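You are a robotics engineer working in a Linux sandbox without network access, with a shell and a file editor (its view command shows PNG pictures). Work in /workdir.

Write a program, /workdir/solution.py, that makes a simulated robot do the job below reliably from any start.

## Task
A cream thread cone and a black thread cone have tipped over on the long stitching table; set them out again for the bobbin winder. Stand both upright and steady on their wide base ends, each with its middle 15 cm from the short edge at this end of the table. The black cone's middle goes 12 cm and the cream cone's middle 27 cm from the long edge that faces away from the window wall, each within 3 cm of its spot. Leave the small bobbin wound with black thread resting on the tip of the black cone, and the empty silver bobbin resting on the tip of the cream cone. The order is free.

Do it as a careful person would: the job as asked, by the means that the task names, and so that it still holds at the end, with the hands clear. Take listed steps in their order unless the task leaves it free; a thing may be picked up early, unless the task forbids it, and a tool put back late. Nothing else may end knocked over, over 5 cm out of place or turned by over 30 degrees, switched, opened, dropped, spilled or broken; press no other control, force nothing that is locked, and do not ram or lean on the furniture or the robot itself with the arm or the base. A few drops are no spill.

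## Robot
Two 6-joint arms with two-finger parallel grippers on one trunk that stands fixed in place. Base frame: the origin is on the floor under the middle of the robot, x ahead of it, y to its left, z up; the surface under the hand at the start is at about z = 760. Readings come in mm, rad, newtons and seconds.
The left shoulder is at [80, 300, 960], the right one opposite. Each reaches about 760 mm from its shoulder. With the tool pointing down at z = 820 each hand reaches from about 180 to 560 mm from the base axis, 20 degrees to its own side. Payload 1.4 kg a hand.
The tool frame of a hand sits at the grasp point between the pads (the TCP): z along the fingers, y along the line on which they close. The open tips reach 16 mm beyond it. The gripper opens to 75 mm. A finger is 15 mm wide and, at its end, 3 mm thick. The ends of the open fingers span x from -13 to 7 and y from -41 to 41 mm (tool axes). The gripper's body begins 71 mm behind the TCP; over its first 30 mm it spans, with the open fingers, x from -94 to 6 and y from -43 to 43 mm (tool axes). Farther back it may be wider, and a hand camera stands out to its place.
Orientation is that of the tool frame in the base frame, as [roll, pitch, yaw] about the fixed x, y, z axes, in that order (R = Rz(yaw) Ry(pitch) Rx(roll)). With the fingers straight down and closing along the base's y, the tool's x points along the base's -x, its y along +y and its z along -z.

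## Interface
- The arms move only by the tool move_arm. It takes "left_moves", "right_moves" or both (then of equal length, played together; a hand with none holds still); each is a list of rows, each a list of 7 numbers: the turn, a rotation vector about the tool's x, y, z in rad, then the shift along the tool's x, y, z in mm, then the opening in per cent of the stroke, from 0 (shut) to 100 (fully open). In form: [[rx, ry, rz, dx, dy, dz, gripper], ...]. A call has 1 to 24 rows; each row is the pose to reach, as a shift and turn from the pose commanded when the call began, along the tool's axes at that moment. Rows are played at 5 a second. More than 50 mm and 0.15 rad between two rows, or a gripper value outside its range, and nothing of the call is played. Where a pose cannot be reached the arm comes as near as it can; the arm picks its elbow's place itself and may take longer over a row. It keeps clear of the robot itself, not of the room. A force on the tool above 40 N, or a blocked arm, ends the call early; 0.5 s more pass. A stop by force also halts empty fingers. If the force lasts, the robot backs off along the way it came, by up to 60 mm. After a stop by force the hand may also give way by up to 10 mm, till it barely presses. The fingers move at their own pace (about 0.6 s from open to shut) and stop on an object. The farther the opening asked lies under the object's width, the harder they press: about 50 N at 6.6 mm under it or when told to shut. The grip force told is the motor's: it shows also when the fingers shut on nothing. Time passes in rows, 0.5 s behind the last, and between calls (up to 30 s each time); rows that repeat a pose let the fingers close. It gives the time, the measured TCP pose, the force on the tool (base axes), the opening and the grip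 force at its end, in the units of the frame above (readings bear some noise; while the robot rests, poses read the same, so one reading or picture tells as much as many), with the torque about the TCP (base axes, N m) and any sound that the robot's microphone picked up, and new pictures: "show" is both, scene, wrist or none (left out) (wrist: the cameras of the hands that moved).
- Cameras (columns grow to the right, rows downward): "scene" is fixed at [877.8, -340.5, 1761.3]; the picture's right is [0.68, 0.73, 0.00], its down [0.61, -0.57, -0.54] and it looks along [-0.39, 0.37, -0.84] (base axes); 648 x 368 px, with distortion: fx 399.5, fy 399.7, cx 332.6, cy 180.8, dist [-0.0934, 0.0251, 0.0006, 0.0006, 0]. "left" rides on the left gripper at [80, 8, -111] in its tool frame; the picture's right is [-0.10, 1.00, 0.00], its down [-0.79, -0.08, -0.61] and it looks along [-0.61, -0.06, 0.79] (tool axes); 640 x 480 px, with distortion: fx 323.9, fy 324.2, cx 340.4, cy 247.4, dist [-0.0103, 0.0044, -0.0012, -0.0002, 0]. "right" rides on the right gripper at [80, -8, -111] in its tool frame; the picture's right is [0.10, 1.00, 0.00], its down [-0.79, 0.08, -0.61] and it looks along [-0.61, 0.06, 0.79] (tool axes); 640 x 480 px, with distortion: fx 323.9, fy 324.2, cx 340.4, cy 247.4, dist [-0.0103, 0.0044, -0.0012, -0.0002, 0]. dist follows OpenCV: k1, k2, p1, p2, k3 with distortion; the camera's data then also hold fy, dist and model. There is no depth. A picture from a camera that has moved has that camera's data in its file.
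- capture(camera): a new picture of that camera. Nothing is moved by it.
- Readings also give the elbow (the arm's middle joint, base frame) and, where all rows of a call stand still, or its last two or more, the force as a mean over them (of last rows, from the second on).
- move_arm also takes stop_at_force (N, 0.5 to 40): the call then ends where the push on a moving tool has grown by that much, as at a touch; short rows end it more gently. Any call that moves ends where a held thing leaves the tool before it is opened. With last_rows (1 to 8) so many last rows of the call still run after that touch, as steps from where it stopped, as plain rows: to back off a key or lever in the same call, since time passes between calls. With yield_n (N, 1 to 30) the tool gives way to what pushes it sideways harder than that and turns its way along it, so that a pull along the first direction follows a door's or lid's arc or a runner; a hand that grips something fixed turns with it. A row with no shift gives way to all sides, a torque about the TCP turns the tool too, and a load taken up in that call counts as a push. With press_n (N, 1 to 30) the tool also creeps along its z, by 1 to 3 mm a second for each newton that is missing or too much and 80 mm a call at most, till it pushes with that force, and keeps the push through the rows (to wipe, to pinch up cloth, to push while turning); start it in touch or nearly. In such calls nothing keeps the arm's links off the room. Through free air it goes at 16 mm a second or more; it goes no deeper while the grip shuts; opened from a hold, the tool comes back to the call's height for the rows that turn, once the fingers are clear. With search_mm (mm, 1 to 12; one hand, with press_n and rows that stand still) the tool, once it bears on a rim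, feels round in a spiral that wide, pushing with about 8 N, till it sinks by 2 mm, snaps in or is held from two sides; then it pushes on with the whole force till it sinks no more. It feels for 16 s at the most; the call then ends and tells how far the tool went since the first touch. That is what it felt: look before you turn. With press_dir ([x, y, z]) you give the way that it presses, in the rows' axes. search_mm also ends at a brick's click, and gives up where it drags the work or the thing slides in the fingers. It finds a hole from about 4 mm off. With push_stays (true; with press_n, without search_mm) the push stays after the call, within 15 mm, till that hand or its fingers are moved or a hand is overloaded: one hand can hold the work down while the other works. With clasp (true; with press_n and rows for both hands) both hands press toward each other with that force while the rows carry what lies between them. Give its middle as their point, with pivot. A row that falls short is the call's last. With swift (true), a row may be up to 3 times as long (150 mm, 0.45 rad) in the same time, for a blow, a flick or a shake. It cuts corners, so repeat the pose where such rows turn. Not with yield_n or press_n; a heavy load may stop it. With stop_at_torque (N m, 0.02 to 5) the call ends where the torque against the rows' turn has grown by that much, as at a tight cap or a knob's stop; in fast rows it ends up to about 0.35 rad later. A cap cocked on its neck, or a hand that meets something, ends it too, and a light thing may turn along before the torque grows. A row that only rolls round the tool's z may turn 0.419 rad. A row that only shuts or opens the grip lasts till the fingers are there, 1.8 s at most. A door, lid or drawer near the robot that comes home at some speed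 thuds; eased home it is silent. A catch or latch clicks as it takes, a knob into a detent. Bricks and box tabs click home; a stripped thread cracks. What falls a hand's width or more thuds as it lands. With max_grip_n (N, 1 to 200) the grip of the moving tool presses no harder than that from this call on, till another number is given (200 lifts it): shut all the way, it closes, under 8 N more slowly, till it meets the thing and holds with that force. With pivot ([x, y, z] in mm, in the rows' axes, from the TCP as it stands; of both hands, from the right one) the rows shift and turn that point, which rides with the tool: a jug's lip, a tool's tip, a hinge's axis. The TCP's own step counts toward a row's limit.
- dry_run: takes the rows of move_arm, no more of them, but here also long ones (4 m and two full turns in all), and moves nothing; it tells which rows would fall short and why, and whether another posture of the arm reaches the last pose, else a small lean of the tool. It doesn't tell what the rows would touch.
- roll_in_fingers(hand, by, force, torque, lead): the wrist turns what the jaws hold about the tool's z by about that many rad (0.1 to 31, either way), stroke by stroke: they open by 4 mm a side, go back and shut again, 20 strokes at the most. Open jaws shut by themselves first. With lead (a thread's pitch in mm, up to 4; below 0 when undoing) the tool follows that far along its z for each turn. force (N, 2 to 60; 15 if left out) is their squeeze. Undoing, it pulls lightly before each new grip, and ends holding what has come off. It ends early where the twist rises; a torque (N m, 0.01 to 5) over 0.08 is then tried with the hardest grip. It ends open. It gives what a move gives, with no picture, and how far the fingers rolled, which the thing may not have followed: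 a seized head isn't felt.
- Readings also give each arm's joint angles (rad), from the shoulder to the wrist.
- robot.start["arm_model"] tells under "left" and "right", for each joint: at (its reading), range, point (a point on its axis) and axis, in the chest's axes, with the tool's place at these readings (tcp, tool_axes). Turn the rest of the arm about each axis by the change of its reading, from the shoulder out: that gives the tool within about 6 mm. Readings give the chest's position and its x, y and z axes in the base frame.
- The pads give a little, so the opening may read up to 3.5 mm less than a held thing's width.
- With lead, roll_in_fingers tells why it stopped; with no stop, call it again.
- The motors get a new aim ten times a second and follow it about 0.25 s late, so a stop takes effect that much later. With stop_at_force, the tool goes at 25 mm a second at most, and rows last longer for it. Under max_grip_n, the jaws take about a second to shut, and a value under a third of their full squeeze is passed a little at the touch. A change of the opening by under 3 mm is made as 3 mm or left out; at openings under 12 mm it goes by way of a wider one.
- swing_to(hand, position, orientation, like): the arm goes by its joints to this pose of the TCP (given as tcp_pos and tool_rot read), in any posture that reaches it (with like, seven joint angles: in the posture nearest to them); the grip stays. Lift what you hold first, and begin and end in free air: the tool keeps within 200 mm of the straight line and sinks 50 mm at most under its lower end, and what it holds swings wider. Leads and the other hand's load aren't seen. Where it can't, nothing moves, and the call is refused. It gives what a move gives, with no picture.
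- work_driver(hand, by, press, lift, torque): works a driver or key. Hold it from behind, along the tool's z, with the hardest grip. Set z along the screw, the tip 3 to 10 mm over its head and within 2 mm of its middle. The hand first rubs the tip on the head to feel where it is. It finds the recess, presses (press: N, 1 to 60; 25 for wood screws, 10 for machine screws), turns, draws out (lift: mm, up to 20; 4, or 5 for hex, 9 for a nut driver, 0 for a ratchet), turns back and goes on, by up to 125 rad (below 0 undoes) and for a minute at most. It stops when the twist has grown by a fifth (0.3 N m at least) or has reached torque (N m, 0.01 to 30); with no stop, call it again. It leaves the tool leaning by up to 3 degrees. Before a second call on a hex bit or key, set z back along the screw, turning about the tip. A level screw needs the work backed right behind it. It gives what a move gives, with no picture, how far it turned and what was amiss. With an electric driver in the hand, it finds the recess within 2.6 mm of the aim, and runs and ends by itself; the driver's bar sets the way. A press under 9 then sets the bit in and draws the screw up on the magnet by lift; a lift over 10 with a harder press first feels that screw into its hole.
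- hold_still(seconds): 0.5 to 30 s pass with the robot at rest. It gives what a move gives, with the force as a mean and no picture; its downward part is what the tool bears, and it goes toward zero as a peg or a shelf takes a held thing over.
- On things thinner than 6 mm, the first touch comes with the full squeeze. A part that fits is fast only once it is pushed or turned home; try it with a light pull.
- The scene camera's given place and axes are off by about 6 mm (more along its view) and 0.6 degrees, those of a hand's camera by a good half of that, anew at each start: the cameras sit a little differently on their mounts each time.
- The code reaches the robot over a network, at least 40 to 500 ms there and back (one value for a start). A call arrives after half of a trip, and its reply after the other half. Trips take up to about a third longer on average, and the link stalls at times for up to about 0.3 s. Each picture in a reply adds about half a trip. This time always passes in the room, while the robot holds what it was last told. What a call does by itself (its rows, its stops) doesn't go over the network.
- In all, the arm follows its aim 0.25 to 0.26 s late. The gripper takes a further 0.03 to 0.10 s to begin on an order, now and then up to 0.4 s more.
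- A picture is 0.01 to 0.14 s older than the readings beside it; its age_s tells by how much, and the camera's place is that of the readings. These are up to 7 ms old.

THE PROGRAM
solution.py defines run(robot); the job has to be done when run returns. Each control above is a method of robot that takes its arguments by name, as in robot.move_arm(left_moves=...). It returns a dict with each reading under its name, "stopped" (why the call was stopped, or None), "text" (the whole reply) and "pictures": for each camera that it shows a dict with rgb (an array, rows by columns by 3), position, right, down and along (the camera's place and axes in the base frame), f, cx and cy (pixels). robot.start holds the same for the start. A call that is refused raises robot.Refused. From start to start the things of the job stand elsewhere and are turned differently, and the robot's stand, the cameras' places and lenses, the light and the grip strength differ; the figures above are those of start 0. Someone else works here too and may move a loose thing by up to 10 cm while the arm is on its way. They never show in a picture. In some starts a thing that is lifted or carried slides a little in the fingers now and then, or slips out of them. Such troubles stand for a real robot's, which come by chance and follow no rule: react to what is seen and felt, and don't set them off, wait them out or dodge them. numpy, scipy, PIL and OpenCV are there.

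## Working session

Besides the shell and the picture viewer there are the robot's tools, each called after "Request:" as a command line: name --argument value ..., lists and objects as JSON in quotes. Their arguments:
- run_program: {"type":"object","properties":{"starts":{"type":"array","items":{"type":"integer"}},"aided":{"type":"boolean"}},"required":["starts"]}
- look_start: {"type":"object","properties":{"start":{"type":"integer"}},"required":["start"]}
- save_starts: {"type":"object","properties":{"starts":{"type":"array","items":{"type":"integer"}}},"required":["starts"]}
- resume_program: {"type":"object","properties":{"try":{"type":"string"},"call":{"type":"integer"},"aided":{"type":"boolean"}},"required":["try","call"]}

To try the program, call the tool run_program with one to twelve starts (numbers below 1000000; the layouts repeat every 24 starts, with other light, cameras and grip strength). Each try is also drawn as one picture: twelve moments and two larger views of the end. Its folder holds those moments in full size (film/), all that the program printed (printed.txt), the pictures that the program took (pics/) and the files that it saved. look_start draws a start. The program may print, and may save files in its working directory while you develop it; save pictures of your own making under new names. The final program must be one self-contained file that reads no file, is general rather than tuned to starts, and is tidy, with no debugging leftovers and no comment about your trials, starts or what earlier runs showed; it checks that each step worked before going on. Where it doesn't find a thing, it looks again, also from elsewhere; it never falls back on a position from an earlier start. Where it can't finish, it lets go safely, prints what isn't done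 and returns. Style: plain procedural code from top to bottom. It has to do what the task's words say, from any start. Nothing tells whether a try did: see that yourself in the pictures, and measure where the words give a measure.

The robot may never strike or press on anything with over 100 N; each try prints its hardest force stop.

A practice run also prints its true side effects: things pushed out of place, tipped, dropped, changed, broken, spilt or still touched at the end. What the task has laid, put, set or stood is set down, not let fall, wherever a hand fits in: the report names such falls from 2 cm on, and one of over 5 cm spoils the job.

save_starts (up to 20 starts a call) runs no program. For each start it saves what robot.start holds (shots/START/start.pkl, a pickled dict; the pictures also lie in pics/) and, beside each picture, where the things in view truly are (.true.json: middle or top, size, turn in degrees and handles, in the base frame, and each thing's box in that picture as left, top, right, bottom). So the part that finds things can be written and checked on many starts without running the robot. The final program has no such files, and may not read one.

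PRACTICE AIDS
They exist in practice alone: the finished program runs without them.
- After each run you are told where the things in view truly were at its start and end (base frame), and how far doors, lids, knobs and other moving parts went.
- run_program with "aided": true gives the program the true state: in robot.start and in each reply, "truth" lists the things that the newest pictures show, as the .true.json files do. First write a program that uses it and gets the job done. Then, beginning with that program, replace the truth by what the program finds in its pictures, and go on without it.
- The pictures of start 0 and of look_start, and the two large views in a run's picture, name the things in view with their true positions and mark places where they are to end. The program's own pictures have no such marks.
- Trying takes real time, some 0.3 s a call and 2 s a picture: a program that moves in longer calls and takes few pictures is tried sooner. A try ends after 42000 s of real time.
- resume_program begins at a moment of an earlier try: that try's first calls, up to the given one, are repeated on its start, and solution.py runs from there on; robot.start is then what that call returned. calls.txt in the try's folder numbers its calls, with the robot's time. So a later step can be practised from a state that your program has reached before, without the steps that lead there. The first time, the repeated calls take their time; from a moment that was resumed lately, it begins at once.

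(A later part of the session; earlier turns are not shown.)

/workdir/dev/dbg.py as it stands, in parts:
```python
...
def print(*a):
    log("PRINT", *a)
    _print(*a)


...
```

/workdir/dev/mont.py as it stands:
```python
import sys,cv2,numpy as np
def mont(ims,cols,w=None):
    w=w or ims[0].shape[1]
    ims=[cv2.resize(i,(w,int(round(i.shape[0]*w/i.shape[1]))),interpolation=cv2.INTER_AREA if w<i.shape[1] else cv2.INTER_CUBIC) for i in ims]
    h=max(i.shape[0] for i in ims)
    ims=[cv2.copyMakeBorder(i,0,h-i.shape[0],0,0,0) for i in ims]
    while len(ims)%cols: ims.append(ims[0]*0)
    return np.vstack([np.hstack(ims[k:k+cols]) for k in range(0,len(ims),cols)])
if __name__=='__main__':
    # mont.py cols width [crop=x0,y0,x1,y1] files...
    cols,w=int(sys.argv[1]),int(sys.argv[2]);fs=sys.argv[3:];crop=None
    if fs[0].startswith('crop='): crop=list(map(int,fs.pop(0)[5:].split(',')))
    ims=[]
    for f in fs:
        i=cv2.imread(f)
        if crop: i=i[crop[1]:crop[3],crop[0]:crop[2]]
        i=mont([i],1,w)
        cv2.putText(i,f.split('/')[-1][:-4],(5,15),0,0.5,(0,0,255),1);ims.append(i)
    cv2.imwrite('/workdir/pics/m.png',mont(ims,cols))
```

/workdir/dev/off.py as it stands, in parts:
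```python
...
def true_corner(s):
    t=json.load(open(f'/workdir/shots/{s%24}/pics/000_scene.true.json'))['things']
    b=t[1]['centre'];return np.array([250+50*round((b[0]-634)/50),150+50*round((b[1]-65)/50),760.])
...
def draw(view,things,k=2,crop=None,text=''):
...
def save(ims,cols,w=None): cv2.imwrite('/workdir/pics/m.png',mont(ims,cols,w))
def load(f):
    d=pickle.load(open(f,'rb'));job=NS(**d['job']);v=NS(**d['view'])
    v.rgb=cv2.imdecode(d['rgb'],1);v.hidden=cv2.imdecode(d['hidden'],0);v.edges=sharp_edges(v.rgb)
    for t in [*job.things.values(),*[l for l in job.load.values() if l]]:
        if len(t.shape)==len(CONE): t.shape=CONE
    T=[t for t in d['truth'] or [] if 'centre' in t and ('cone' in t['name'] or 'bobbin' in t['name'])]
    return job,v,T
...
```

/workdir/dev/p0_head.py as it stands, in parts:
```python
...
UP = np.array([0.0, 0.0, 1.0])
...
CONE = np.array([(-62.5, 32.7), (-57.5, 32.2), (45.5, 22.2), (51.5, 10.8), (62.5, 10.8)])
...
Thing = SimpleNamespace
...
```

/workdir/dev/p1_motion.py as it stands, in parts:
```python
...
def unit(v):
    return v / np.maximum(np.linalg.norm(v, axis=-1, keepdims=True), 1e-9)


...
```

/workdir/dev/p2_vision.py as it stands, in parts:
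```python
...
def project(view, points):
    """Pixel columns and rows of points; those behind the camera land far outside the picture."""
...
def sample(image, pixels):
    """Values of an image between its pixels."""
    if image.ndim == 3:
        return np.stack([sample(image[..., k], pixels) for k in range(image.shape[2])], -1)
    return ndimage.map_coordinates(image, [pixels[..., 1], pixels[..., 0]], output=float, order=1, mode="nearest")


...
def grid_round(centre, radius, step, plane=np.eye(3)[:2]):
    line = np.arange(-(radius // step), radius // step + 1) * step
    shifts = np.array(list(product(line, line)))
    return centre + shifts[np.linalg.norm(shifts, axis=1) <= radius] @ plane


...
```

```bash
cd /workdir/dev; sed -n '331,$p' p4_job.py; cat dbg.py
```

```text
    for lost in [name] if stood else [name, CONE_OF[name]]:
        forget(job, lost)
    raise Setback(f"the {TITLES[name]} does not rest on the tip")


def set_cone(job, name):
    """Stand a cone on its spot, once the bobbins that it would crowd are out of the way."""
    for _ in CONE_OF:
        crowding = [other for other in CONE_OF if other in job.things.keys() - job.done
                    and off_spot(job, name, job.things[other]) < 115.0]
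        if crowding and job.attempts[name] < 4:
            put_aside(job, pick_up(job, crowding[0], ["aside"]))
    hand = pick_up(job, name, ["spot", "aside"] if job.attempts[name] else ["spot"])
    for tries_left in (2, 1, 0):
        pose = carry(job, hand, "spot")
        if pose is None:
            return put_aside(job, hand)
        touch_down(job, hand, spot(job, name) - pose[1] @ job.load[hand].centre, pose[1])
        cone = placed(job.load[hand], *read_pose(job, hand))
        align_with_scene(job, name, cone)
        if off_spot(job, name, cone) < 11.0 or not tries_left:
            break
        rise(job, hand, 40.0)
    let_go(job, hand)
    check_cone(job, name, hand)
    check_spot(job, name, 17.0)


def place_over_tip(job, hand, height=None):
    """Where the tool has to be for the held bobbin to rest on the middle of its cone's tip, as its camera sees both.

    height is that of the tool when the bobbin bore on the tip, which is surer than the picture's depth.
    """
    view, (place, axes) = check_load(job, hand), read_pose(job, hand)
    bobbin = placed(job.load[hand], place, axes)
    cover(view, balls(bobbin.centre, 13.5))
    seat = seat_on(sight_again(job, view, CONE_OF[job.held], 40.0))
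    if height is not None:
        seat = at_height_on_ray(view, seat, bobbin.centre[2] + height - place[2])
    return place + seat - bobbin.centre


def set_bobbin(job, name):
    """Rest a bobbin on its cone's tip; one that has to be taken awkwardly is first put where it is handier."""
    hand = pick_up(job, name, ["tip", "aside"])
    name = job.held
    pose = carry(job, hand, "tip")
    if pose is None:
        return put_aside(job, hand)
    place, axes = place_over_tip(job, hand), pose[1]
    glide(job, hand, place + 12.0 * UP, axes, within=2.5)
    place = place_over_tip(job, hand)
    glide(job, hand, place + 6.0 * UP, axes, within=2.0)
    touch_down(job, hand, place, axes)
    height = read_pose(job, hand)[0][2] - 0.5
    for allowed in (3.0, 3.0, 3.5, 4.0, 5.0, 6.0):
        relax(job, hand)  # pressed, the cone leans
        place, reached = place_over_tip(job, hand, height), read_pose(job, hand)[0]
        if level_distance(place, reached) < allowed and abs(reached[2] - height) < allowed:
            let_go(job, hand)
            return check_bobbin(job, name, hand)
        rise(job, hand, 8.0)
        glide(job, hand, place + 6.0 * UP, axes, within=2.0)
        glide(job, hand, place - 1.0 * UP, axes, pace=7.0)
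    raise Setback(f"the {TITLES[name]} does not come onto the middle of the tip")


def review(job):
    """See that all that was done still holds."""
    for name, cone in CONE_OF.items():
        if name in job.done and cone in job.done:
            check_bobbin(job, name)
    for name in SPOTS:
        if name in job.done:
            check_spot(job, name, 26.0)


def next_thing(job):
    """The cones come first, and a bobbin only when its cone stands; None when nothing more can be done."""
    waiting = [name for name in TITLES if name not in job.done and job.attempts[name] < MOST_ATTEMPTS
               and (name in SPOTS or CONE_OF[name] in job.done)]
    return min(waiting, key=lambda name: (name not in SPOTS, job.attempts[name], name not in job.things), default=None)


def attend_to(job, name):
    if name not in job.things and not hunt(job, name):
        job.attempts[name] = MOST_ATTEMPTS
        raise Setback(f"the {TITLES[name]} is nowhere to be seen")
    try:
        (set_cone if name in SPOTS else set_bobbin)(job, name)
    finally:
        job.attempts[name] += 1


def try_to(job, step, *arguments):
    try:
        step(job, *arguments)
    except (Setback, job.robot.Refused) as trouble:
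        print(f"Setback: {trouble}.")
        recover(job)
        return False
    return True


def run(robot):
    job = SimpleNamespace(
        robot=robot, reply=robot.start, aim={}, rest={}, opening=dict.fromkeys(SIDE, STROKE), load=dict.fromkeys(SIDE),
        held=None, mount_errors={hand: [] for hand in SIDE}, scene_shift=np.zeros(3), corner=None, table_axes=None,
        rail=np.zeros((0, 4)), clutter={}, things={}, last_seen={}, done=set(), attempts=dict.fromkeys(TITLES, 0))
    for hand in SIDE:
        job.aim[hand] = read_pose(job, hand)
        job.rest[hand] = np.array([250.0, job.aim[hand][0][1], 940.0])
    try_to(job, find_table)
    if job.corner is None:
        print("Not done: the table is not to be seen, so nothing was moved.")
        return
    try_to(job, survey)
    for _ in range(4):
        while (name := next_thing(job)) is not None:
            try_to(job, attend_to, name)
        if try_to(job, review):
            break
    try_to(job, park_both)
    for name, title in TITLES.items():
        if name not in job.done:
            print(f"Not done: the {title} is not in its place.")


import pickle, time, copy
np.set_printoptions(precision=1, suppress=True, linewidth=220)
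_D = SimpleNamespace(n=0, job=None, t0=time.time(), truth=None, fits=[])
_print = print


def log(*a):
    with open("log.txt", "a") as f:
        _print((f"[{_D.job.reply['time_s']:.0f}|{time.time() - _D.t0:.0f}] " if _D.job else "") + " ".join(map(str, a)).replace("np.float64", "").replace("array", ""), file=f)


def print(*a):
    log("PRINT", *a)
    _print(*a)


def _s(t):
    if t is None:
        return "None"
    return f"({getattr(t, 'score', 0):.2f} {t.centre} ax {(100 * t.axis).round().astype(int)})"


def _wrap(name, before=None, after=None):
    f = globals()[name]

    def g(*a, **k):
        if hasattr(a[0], "robot"):
            _D.job = a[0]
        if before:
            log(name, before(*a, **k))
        r = f(*a, **k)
        if after:
            log(name, "->", after(r, *a, **k))
        return r
    globals()[name] = g


_follow = follow


def follow(job, hand, poses, pace=30.0, **o):
    _D.job = job
    try:
        _follow(job, hand, poses, pace, **o)
    finally:
        r = job.reply
        ex = {a: b for a, b in r.items() if not a.startswith(("left_", "right_", "chest", "left joints", "right joints")) and a not in ("pictures", "truth", "text", "taken", "time_s", "stopped")}
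        p, R = read_pose(job, hand)
        log("      mv", hand, len(poses), "at", p, "defl", p - job.aim[hand][0], "F", r[hand + "_force"], "q2 %.2f" % joints_for(hand, p, R)[2], "op", r[hand + "_opening"], r[hand + "_grasp_force"], ("EXTRA", ex) if ex else "")


_look = look


def look(job, camera):
    _D.job = job
    robot, got = job.robot, {}
    smalls = []

    def capture(camera):
        got["r"] = robot.capture(camera=camera)
        smalls.append(cv2.resize(np.asarray(got["r"]["pictures"][camera]["rgb"], np.float32).mean(2), (160, 120), interpolation=cv2.INTER_AREA))
        return got["r"]
    job.robot = SimpleNamespace(capture=capture, hold_still=robot.hold_still)
    try:
        view = _look(job, camera)
    finally:
        job.robot = robot
    import inspect
    tag = [f.function for f in inspect.stack(0)[1:5] if f.function not in ("g", "look_at", "views_of")][0]
    state = {k: v for k, v in vars(job).items() if k != "robot"}
    state["reply"] = {k: v for k, v in job.reply.items() if k not in ("pictures", "arm_model", "truth")}
    v = {k: x for k, x in vars(view).items() if k not in ("edges", "rgb", "hidden")}
    pickle.dump(dict(job=state, view=v, rgb=cv2.imencode(".png", view.rgb)[1], hidden=cv2.imencode(".png", view.hidden)[1], truth=got["r"].get("truth")), open(f"v{_D.n:03d}_{camera}_{tag}.pkl", "wb"))
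    log(f"  LOOK {_D.n} {camera} {tag}", [int(100 * np.percentile(np.abs(a / a.mean() - b / b.mean()), 99)) for a, b in zip(smalls, smalls[1:])], "TRUE " + "; ".join(f"{t['name'][:6]} {t['centre']} {t['tilt']}" for t in got["r"]["truth"] if "centre" in t and ('cone' in t['name'] or 'bobbin' in t['name'])) if got["r"].get("truth") else "")
    _D.n += 1
    _D.fits = []
    return view


_wrap("table_in", after=lambda r, v: r and (r[0], np.degrees(r[1][0, 1])))
_wrap("cones_in", after=lambda r, v, *a: " ".join(_s(t) + str(cone_name(v, t)) for t in r if t.score > .25))
_wrap("bobbins_in", after=lambda r, v, *a: " ".join(_s(t) for t in r))
_wrap("place_over_tip", after=lambda r, job, h, height=None: (height, r - read_pose(job, h)[0]))
_wrap("reach_round", after=lambda r, job, n, g: _s(in_tool(r, *read_pose(job, g.hand))))
_wrap("name_by_feel", after=lambda r, job, n, w: (n, w, r))
_fit = fit


def fit(view, guess, loose):
    _D.fits.append(_fit(view, guess, loose))
    return _D.fits[-1]


_wrap("take_in", after=lambda r, job, v: (list(r), "clutter", len(job.clutter["hand"]) // 4, "mounts", {h: len(m) for h, m in job.mount_errors.items()}))
_wrap("sight", after=lambda r, v, t, rad: _s(r) + (f" moved {r.centre - t.centre}" if r else f" {[round(t.score, 2) for t in _D.fits[-3:]]}"))
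_wrap("bobbin_on_tip", after=lambda r, v, c, n: _s(r) + (f" off {r.centre - seat_on(c)}" if r else ""))
_wrap("plan_grasp", after=lambda g, job, n, e: f"{n} {e} {g.hand} cost {g.cost:.2f} {g.place} head {np.degrees(heading_of(g.axes)):.0f} lean {np.degrees(np.arccos(-g.axes[2, 2])):.0f} op {g.opening} room {room_at(job, g.hand, [g.place], g.axes, g.opening, obstacles(job, g.hand, [n])):.0f}")
_wrap("carry", after=lambda r, job, h, e: r and f"{e} {r[0]} head {np.degrees(heading_of(r[1])):.0f} lean {np.degrees(np.arccos(-r[1][2, 2])):.0f}")
_wrap("check_load", after=lambda r, job, h: (_s(job.load[h]), [round(t.score, 2) for t in _D.fits]))
_wrap("align_with_scene", after=lambda r, job, n, c: (r, "shift", job.scene_shift, "corner", job.corner, {n: (c.centre - spot(job, n))[:2] for n in SPOTS if off_spot(job, n, c) < 80}))
for _n in ("attend_to", "hunt", "pick_up", "put_aside", "let_go", "recover", "review", "touch_down", "check_cone", "check_bobbin", "check_spot"):
    _wrap(_n, before=lambda job, *a: "=== " + " ".join(str(x) for x in a if not isinstance(x, np.ndarray)))
_run = run


def run(robot):
    try:
        _run(robot)
    finally:
        log("END", _D.job.done, _D.job.attempts)
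```

```bash
cd /workdir/dev; export OMP_NUM_THREADS=1 OPENBLAS_NUM_THREADS=1; cat off.py t40.py t41.py lg.sh; python3 t40.py 018_start125:28 018_start125:37 018_start125:97
```

```text
import sys,glob,pickle,json,time
sys.path.insert(0,'/workdir/dev')
from mont import mont
import os
for _p in ('p0_head','p1_motion','p2_vision','p3_find','p4_job'):
    if os.path.exists(f'/workdir/dev/{_p}.py'): exec(compile(open(f'/workdir/dev/{_p}.py').read(),_p,'exec'))
np.set_printoptions(precision=1,suppress=True,linewidth=220)
NS=SimpleNamespace
def true_corner(s):
    t=json.load(open(f'/workdir/shots/{s%24}/pics/000_scene.true.json'))['things']
    b=t[1]['centre'];return np.array([250+50*round((b[0]-634)/50),150+50*round((b[1]-65)/50),760.])
MOUNTS={}
def fake(r,s):
    job=NS(reply=r,robot=NS(capture=lambda camera:r),mount_errors=MOUNTS.setdefault(s,{h:[] for h in SIDE}),load={h:None for h in SIDE},scene_shift=np.zeros(3),corner=true_corner(s),table_axes=np.diag([1.,-1,1]),cones={},bobbins=[],clutter=np.zeros((0,4)))
    job.rail=balls(np.vstack([on_table(job,*RAIL_POST,np.arange(0,450,20.0)),on_table(job,np.arange(100,900,20.0),RAIL_POST[1],450)]),25)
    return job
def snapview(f):
    r=pickle.load(open(f,'rb'));job=fake(r,int(f.split('start')[-1].split('/')[0].split('_')[0]))
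    return job,look(job,list(r['pictures'])[0]),r.get('truth')
def startview(s,cam='scene'):
    r=pickle.load(open(f'/workdir/shots/{s}/start.pkl','rb'));job=fake(r,s)
    return job,look(job,cam),json.load(open(f'/workdir/shots/{s}/pics/000_scene.true.json'))['things']
def draw(view,things,k=2,crop=None,text=''):
    im=view.rgb[...,::-1].copy()
    e=view.hidden-cv2.erode(view.hidden,np.ones((3,3),np.uint8));im[e>0]=(255,128,0)
    im=cv2.resize(im,None,fx=k,fy=k,interpolation=cv2.INTER_CUBIC)
    for t,c in zip(things,[(0,0,255),(0,200,0),(255,0,255),(0,200,255)]*5):
        for p in outline_in_picture(view,t)[1]: cv2.circle(im,tuple(np.round(((p+.5)*k-.5)).astype(int).tolist()),1,c,-1)
    if crop is not None:
        im=cv2.getRectSubPix(im,(int(crop[2]*k),int(crop[3]*k)),(float(crop[0]*k),float(crop[1]*k)))
    cv2.putText(im,text,(4,14),0,0.5,(255,0,0),1)
    return im
def save(ims,cols,w=None): cv2.imwrite('/workdir/pics/m.png',mont(ims,cols,w))
def load(f):
    d=pickle.load(open(f,'rb'));job=NS(**d['job']);v=NS(**d['view'])
    v.rgb=cv2.imdecode(d['rgb'],1);v.hidden=cv2.imdecode(d['hidden'],0);v.edges=sharp_edges(v.rgb)
    for t in [*job.things.values(),*[l for l in job.load.values() if l]]:
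        if len(t.shape)==len(CONE): t.shape=CONE
    T=[t for t in d['truth'] or [] if 'centre' in t and ('cone' in t['name'] or 'bobbin' in t['name'])]
    return job,v,T
def hand_views(pat='01[123]_*'): return [f for f in sorted(glob.glob(f'/workdir/runs/{pat}/v*.pkl')) if '_scene_' not in f]
def vf(run,n): return glob.glob(f'/workdir/runs/*{run}/v{n:03d}_*')[0]
from off import *
ims=[]
for a in sys.argv[1:]:
    run,n=a.split(':');job,v,T=load(vf(run,int(n)));s=int(run.split('start')[1])
    off=job.corner-true_corner(s)
    for t in T:
        c=np.array(t['centre'])
        if 'cone' in t['name'] and t['tilt']==0 and c[0]<true_corner(s)[0]+260:
            f=search(v,CONE,grid_round(c+off*[1,1,0],70.,3.),[UP],3.,3)
            print(a,c,[(round(x.score,2),(x.centre-c-off)[:2]) for x in f])
            px=project(v,c+off)
            ims.append(draw(v,[],5,(*px,70,70),a));ims.append(draw(v,f[:1],5,(*px,70,70),a))
save(ims,4)
from off import *
CROWNED=np.vstack([CONE,[(62.5,12.1),(74.0,12.1)]])
CROWNED=np.vstack([CONE[:-1],[(62.5,10.8),(62.5,12.1),(74.0,12.1)]])
for f in sorted(glob.glob('/workdir/runs/01[4-9]_*/v*_scene_align*.pkl')):
    job,v,T=load(f);s=int(f.split('start')[1].split('/')[0])
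    off=job.corner-true_corner(s)
    for t in T:
        c=np.array(t['centre'],float)
        if 'cone' in t['name'] and t['tilt']<=2 and c[0]<true_corner(s)[0]+260 and abs(c[2]-822)<4:
            bob=[b for b in T if 'bobbin' in b['name'] and np.linalg.norm(np.array(b['centre'])-c-[0,0,68])<12]
            out=[]
            for sh in [CONE]+([CROWNED] if bob else []):
                r=search(v,sh,grid_round((c+off)*[1,1,0]+[0,0,822.5],70.,3.),[UP],3.,5)
                out.append(f"{r[0].score:.2f} {(r[0].centre-c-off)[:2]}" if r else None)
            print(f.split('/')[-2],f.split('/')[-1][:4],'black' if c[1]>true_corner(s)[1]-195 else 'cream','held' if job.held else 'free',out,flush=True)
#!/bin/bash
# lg.sh run [from-regex] : condensed log ; T=1 keeps truth
f=$(ls -d /workdir/runs/*$1)/log.txt
if [ -n "$MV" ]; then cat $f; else grep -v -E "  mv |touch_down|sight -> None \[(0.0, )?0.0\]|_in -> $" $f; fi | if [ -n "$T" ]; then sed -E 's/\.0//g'; else sed -E 's/TRUE.*//'; fi | sed -E 's/, .mounts.*//; s/\|[0-9]+\]/]/' | awk -v p="${2:-.}" '$0~p{f=1} f' | cut -c1-${W:-170}
018_start125:28 [ 397. -123.  822.] [(np.float64(0.38), array([-2.4, 22.5])), (np.float64(0.33), array([8.6, 1.6])), (np.float64(0.18), array([-12.5,  67.9]))]
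018_start125:28 [407.  36. 822.] [(np.float64(0.53), array([5.6, 4.5])), (np.float64(0.53), array([5.8, 4.3])), (np.float64(0.25), array([-5.1, 19.9]))]
018_start125:37 [ 398. -140.  822.] [(np.float64(0.34), array([-0.9, 23.1])), (np.float64(0.33), array([7.6, 6.4])), (np.float64(0.34), array([-1.3, 23.7]))]
018_start125:37 [407.  36. 822.] [(np.float64(0.53), array([5.6, 4.4])), (np.float64(0.53), array([5.8, 4.2])), (np.float64(0.26), array([-5.4, 20.1]))]
018_start125:97 [ 393. -146.  822.] [(np.float64(0.35), array([-1. , 22.7])), (np.float64(0.32), array([9.6, 1.3])), (np.float64(0.22), array([-10.6,  44.1]))]
018_start125:97 [407.  36. 822.] [(np.float64(0.47), array([7.3, 2.3])), (np.float64(0.47), array([6.6, 3.2])), (np.float64(0.47), array([6.5, 3.3]))]
```

View /workdir/pics/m.png

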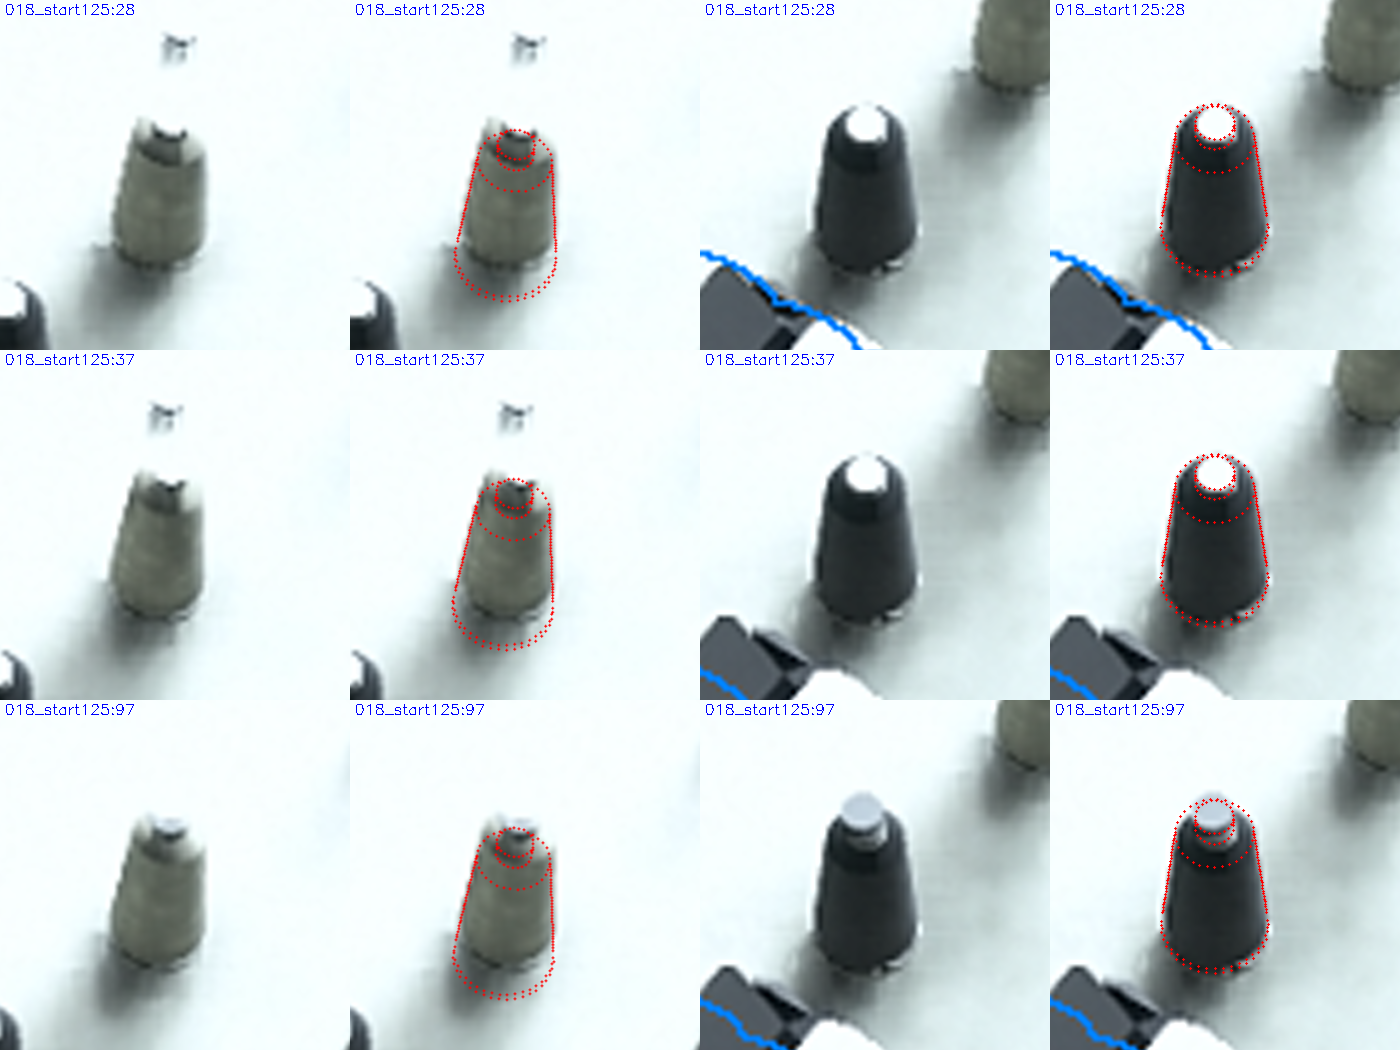

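```bash
cd /workdir/dev; export OMP_NUM_THREADS=1 OPENBLAS_NUM_THREADS=1; cat > t50.py <<'EOF'
from off import *
def foot_match(view, centres):
    mid=centres.mean(0)
    towards=unit((view.position-mid)*[1,1,0]); across=np.cross(UP,towards)
    ang=np.linspace(-1.35,1.35,21)[:,None]
    foot=mid+CONE[0,0]*UP+CONE[0,1]*(np.cos(ang)*towards+np.sin(ang)*across)
    parts=[(foot, np.cos(ang)*towards+np.sin(ang)*across)]
    for sgn in (-1,1):
        hs=np.linspace(CONE[1]+[5,0],CONE[2],12)
        parts.append((mid+hs[:,:1]*UP+sgn*hs[:,1:]*across, np.tile(sgn*across,(12,1))))
    grey=view.rgb.mean(2)
    out=[]
    for pts,nrm in parts:
        P=pts+(centres-mid)[:,None]
        inner,outer=(project(view,P+s*SPAN*nrm) for s in (-1,1))
        a,b=sample(grey,inner),sample(grey,outer)
        c=np.tanh(GAIN*(b-a)/(a+b+20))*(sample(view.hidden,inner)==0)
        out.append(c.mean(1))
    return np.array(out)
SPAN=3.5;GAIN=3.
ims=[];res=[]
for f in sorted(glob.glob('/workdir/runs/01[4-9]_*/v*_scene_align*.pkl')):
    job,v,T=load(f);s=int(f.split('start')[1].split('/')[0])
    off=job.corner-true_corner(s)
    for t in T:
        c=np.array(t['centre'],float)
        if 'cone' in t['name'] and t['tilt']<=2 and c[0]<true_corner(s)[0]+260 and abs(c[2]-822)<4:
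            nm='black' if c[1]>true_corner(s)[1]-195 else 'cream'
            held=job.held==nm
            g=grid_round((c+off)*[1,1,0]+[0,0,822.5],70.,2.)
            m=foot_match(v,g);sc=m.mean(0);k=sc.argmax()
            far=np.linalg.norm(g-g[k],axis=1)>14
            e=(g[k]-c-off)[:2]
            print(f.split('/')[-2],f.split('/')[-1][:4],nm,'held' if held else 'free',"%.2f %.2f"%(sc[k],sc[far].max()),(m[:,k]*100).round(),e,flush=True)
            if held or len(sys.argv)>1:
                px=project(v,c+off);ims.append(draw(v,[Thing(shape=CONE,centre=g[k],axis=UP)],3,(*px,70,70),f"{s} {sc[k]:.2f}"))
save(ims[:48],8)
EOF
python3 t50.py | awk '{k=$1" "$3" "$4; if(n[k]++<2) print}'
```

```text
014_start105 v013 cream free 0.32 0.26 [39. 54.  2.] [-8. 34.]
014_start105 v080 cream free 0.31 0.25 [38. 54.  1.] [-8. 34.]
016_start105 v018 cream free 0.31 0.25 [40. 51.  3.] [-8. 34.]
016_start105 v025 cream free 0.31 0.25 [39. 52.  2.] [-8. 34.]
016_start105 v025 black held 0.24 0.13 [38. 33.  0.] [-4.  6.]
016_start105 v027 black held 0.26 0.16 [51. 26.  0.] [-8.  8.]
016_start105 v029 black free 0.45 0.30 [60.  0. 75.] [-8.  4.]
016_start105 v050 black free 0.45 0.30 [59.  1. 74.] [-8.  4.]
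016_start98 v017 black held 0.18 0.13 [12. 41.  0.] [-36. -26.]
016_start98 v019 black free 0.81 0.65 [78. 76. 89.] [-4.  2.]
016_start98 v032 black free 0.78 0.60 [76. 71. 89.] [-4.  2.]
016_start98 v034 cream free 0.65 0.57 [71. 36. 89.] [-2.  0.]
016_start98 v043 cream free 0.64 0.58 [68. 39. 84.] [-2.  0.]
017_start100 v010 black held 0.34 0.16 [57. 37.  7.] [-6.  8.]
017_start100 v012 black free 0.50 0.29 [57. 34. 60.] [-8.  8.]
017_start100 v019 black free 0.54 0.33 [61. 35. 67.] [-6.  6.]
017_start100 v021 cream free 0.22 0.20 [27. 40. -1.] [-6. 36.]
017_start100 v097 cream free 0.20 0.20 [-6. -1. 67.] [-36.   4.]
017_start106 v010 black held 0.29 0.21 [51. 35.  0.] [-14.   6.]
017_start106 v012 black free 0.57 0.45 [65. 24. 82.] [-16.   0.]
017_start106 v020 cream held 0.42 0.37 [27. 16. 82.] [-12.   0.]
017_start106 v020 black free 0.70 0.52 [65. 64. 81.] [-12.   2.]
017_start106 v022 cream free 0.37 0.31 [29. -0. 83.] [-6.  4.]
017_start106 v048 cream free 0.38 0.30 [31. -0. 83.] [-6.  4.]
017_start107 v021 cream held 0.37 0.30 [37. 16. 57.] [-10.  -8.]
017_start107 v023 cream free 0.33 0.26 [25. -0. 75.] [-6. -6.]
017_start107 v034 cream held 0.21 0.16 [34. 27.  2.] [-8. 14.]
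017_start107 v036 cream free 0.35 0.25 [29. -0. 75.] [-6. -8.]
017_start107 v043 black held 0.13 0.13 [ 0. 39.  0.] [-36. -16.]
017_start107 v045 black free 0.50 0.40 [61.  9. 81.] [-14. -12.]
017_start107 v071 black free 0.51 0.41 [61.  9. 82.] [-14. -12.]
017_start129 v010 black held 0.05 0.04 [ 4.  0. 11.] [ 0. 70.]
017_start129 v012 black free 0.81 0.65 [77. 76. 89.] [-8. -2.]
017_start129 v022 black free 0.65 0.56 [79. 37. 80.] [-8.  0.]
017_start129 v024 cream free 0.55 0.54 [29. 53. 82.] [ 0. 20.]
017_start129 v055 cream free 0.55 0.54 [55. 36. 75.] [-6.  2.]
018_start120 v023 cream held 0.38 0.29 [28. 16. 70.] [-4.  4.]
018_start120 v025 cream free 0.27 0.24 [39. 32.  8.] [-6. 30.]
018_start120 v034 cream free 0.26 0.21 [39. 32.  7.] [-6. 30.]
018_start120 v036 black free 0.40 0.31 [55. 21. 45.] [-8.  6.]
018_start120 v043 black held 0.20 0.18 [55.  6.  0.] [-12.   8.]
018_start120 v045 black free 0.36 0.29 [ 49. -14.  74.] [-8.  4.]
018_start121 v010 black held 0.28 0.16 [54. 30.  0.] [-14.   8.]
018_start121 v012 black held 0.29 0.20 [59. 29.  0.] [-14.   8.]
018_start121 v014 black free 0.56 0.38 [64. 31. 72.] [-12.   6.]
018_start121 v033 cream held 0.36 0.21 [46.  0. 61.] [-8.  4.]
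018_start121 v033 black free 0.63 0.43 [63. 35. 90.] [-12.   4.]
018_start121 v036 cream free 0.30 0.30 [23. -5. 72.] [-4.  6.]
018_start121 v102 cream free 0.29 0.28 [20. -6. 73.] [-4.  6.]
018_start123 v014 black free 0.55 0.31 [65. 29. 70.] [-8. 10.]
018_start123 v021 cream held 0.14 0.12 [20. 22. -0.] [ 0. 40.]
018_start123 v021 black free 0.57 0.35 [64. 39. 69.] [-8. 10.]
018_start123 v023 cream free 0.24 0.21 [31. 38.  4.] [ 6. 42.]
018_start123 v055 cream free 0.24 0.22 [31. 38.  3.] [ 6. 42.]
018_start125 v017 black held 0.13 0.12 [ 7.  0. 31.] [ 8. -2.]
018_start125 v019 black free 0.81 0.67 [69. 89. 83.] [8. 2.]
018_start125 v026 black free 0.68 0.61 [71. 77. 56.] [8. 4.]
018_start125 v028 cream free 0.55 0.51 [42. 71. 52.] [6. 6.]
018_start125 v035 cream held 0.26 0.25 [28. 10. 42.] [ 0. 26.]
018_start125 v037 cream free 0.54 0.54 [37. 75. 49.] [6. 8.]
018_start125 v078 cream held 0.26 0.25 [16. 17. 45.] [-12.  46.]
018_start126 v020 black held 0.15 0.13 [24.  0. 22.] [42. 52.]
018_start126 v022 black free 0.74 0.67 [69. 67. 86.] [-2. -4.]
018_start126 v030 cream held 0.35 0.32 [10. 17. 78.] [ 6. 48.]
018_start126 v030 black free 0.70 0.68 [34. 84. 91.] [ 0. 10.]
018_start126 v033 cream free 0.55 0.48 [40. 44. 80.] [-0.  6.]
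018_start126 v040 cream free 0.05 0.05 [15.  0.  0.] [ 2. 58.]
018_start127 v017 black held 0.31 0.18 [52. 18. 23.] [-10.   6.]
018_start127 v019 black free 0.49 0.30 [49. 25. 74.] [-14.   6.]
018_start127 v026 cream held 0.45 0.27 [42. 23. 69.] [-10.   6.]
018_start127 v026 black free 0.52 0.28 [47. 31. 77.] [-12.   6.]
018_start127 v028 cream free 0.26 0.24 [33. 31. 12.] [-4. 22.]
018_start127 v057 cream free 0.26 0.25 [32. 32. 15.] [-4. 22.]
018_start128 v012 cream held 0.22 0.17 [31.  0. 35.] [-2.  6.]
018_start128 v014 cream held 0.21 0.17 [20.  0. 42.] [-2.  6.]
018_start128 v016 cream free 0.25 0.24 [37. 39. -0.] [-8. 36.]
018_start128 v023 cream free 0.25 0.23 [36. 38.  0.] [-8. 36.]
018_start128 v023 black held 0.25 0.12 [48. 28.  0.] [-6. 12.]
018_start128 v025 black free 0.38 0.28 [63.  0. 50.] [-6.  8.]
018_start128 v053 black free 0.43 0.27 [63. 17. 50.] [-6.  8.]
018_start132 v017 black held 0.32 0.17 [51. 34. 11.] [-8. 14.]
018_start132 v019 black held 0.27 0.18 [58.  8. 15.] [-8. 12.]
018_start132 v021 black free 0.45 0.24 [58. 26. 50.] [-8. 12.]
018_start132 v035 cream held 0.11 0.11 [ 0.  0. 32.] [-52.  40.]
018_start132 v035 black free 0.56 0.34 [61. 48. 58.] [-6. 10.]
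018_start132 v037 cream free 0.16 0.13 [ 6. 32.  8.] [32. 34.]
018_start132 v063 cream free 0.15 0.13 [ 6. 31.  8.] [34. 32.]
```

```bash
cd /workdir/dev; export OMP_NUM_THREADS=1 OPENBLAS_NUM_THREADS=1; cat > t51.py <<'EOF'
from off import *
ims=[];n=set()
for f in sorted(glob.glob('/workdir/runs/01[4-9]_*/v*_scene_align*.pkl')):
    job,v,T=load(f);s=int(f.split('start')[1].split('/')[0])
    off=job.corner-true_corner(s)
    for t in T:
        c=np.array(t['centre'],float)
        if 'cone' in t['name'] and t['tilt']<=2 and c[0]<true_corner(s)[0]+260 and abs(c[2]-822)<4:
            nm='black' if c[1]>true_corner(s)[1]-195 else 'cream'
            if nm=='cream' and job.held!=nm and s not in n:
                n.add(s)
                px=project(v,c+off);ims.append(draw(v,[],4,(*px,80,70),f"{s}"))
save(ims,5)
EOF
python3 t51.py
```

```text
(no output)
```

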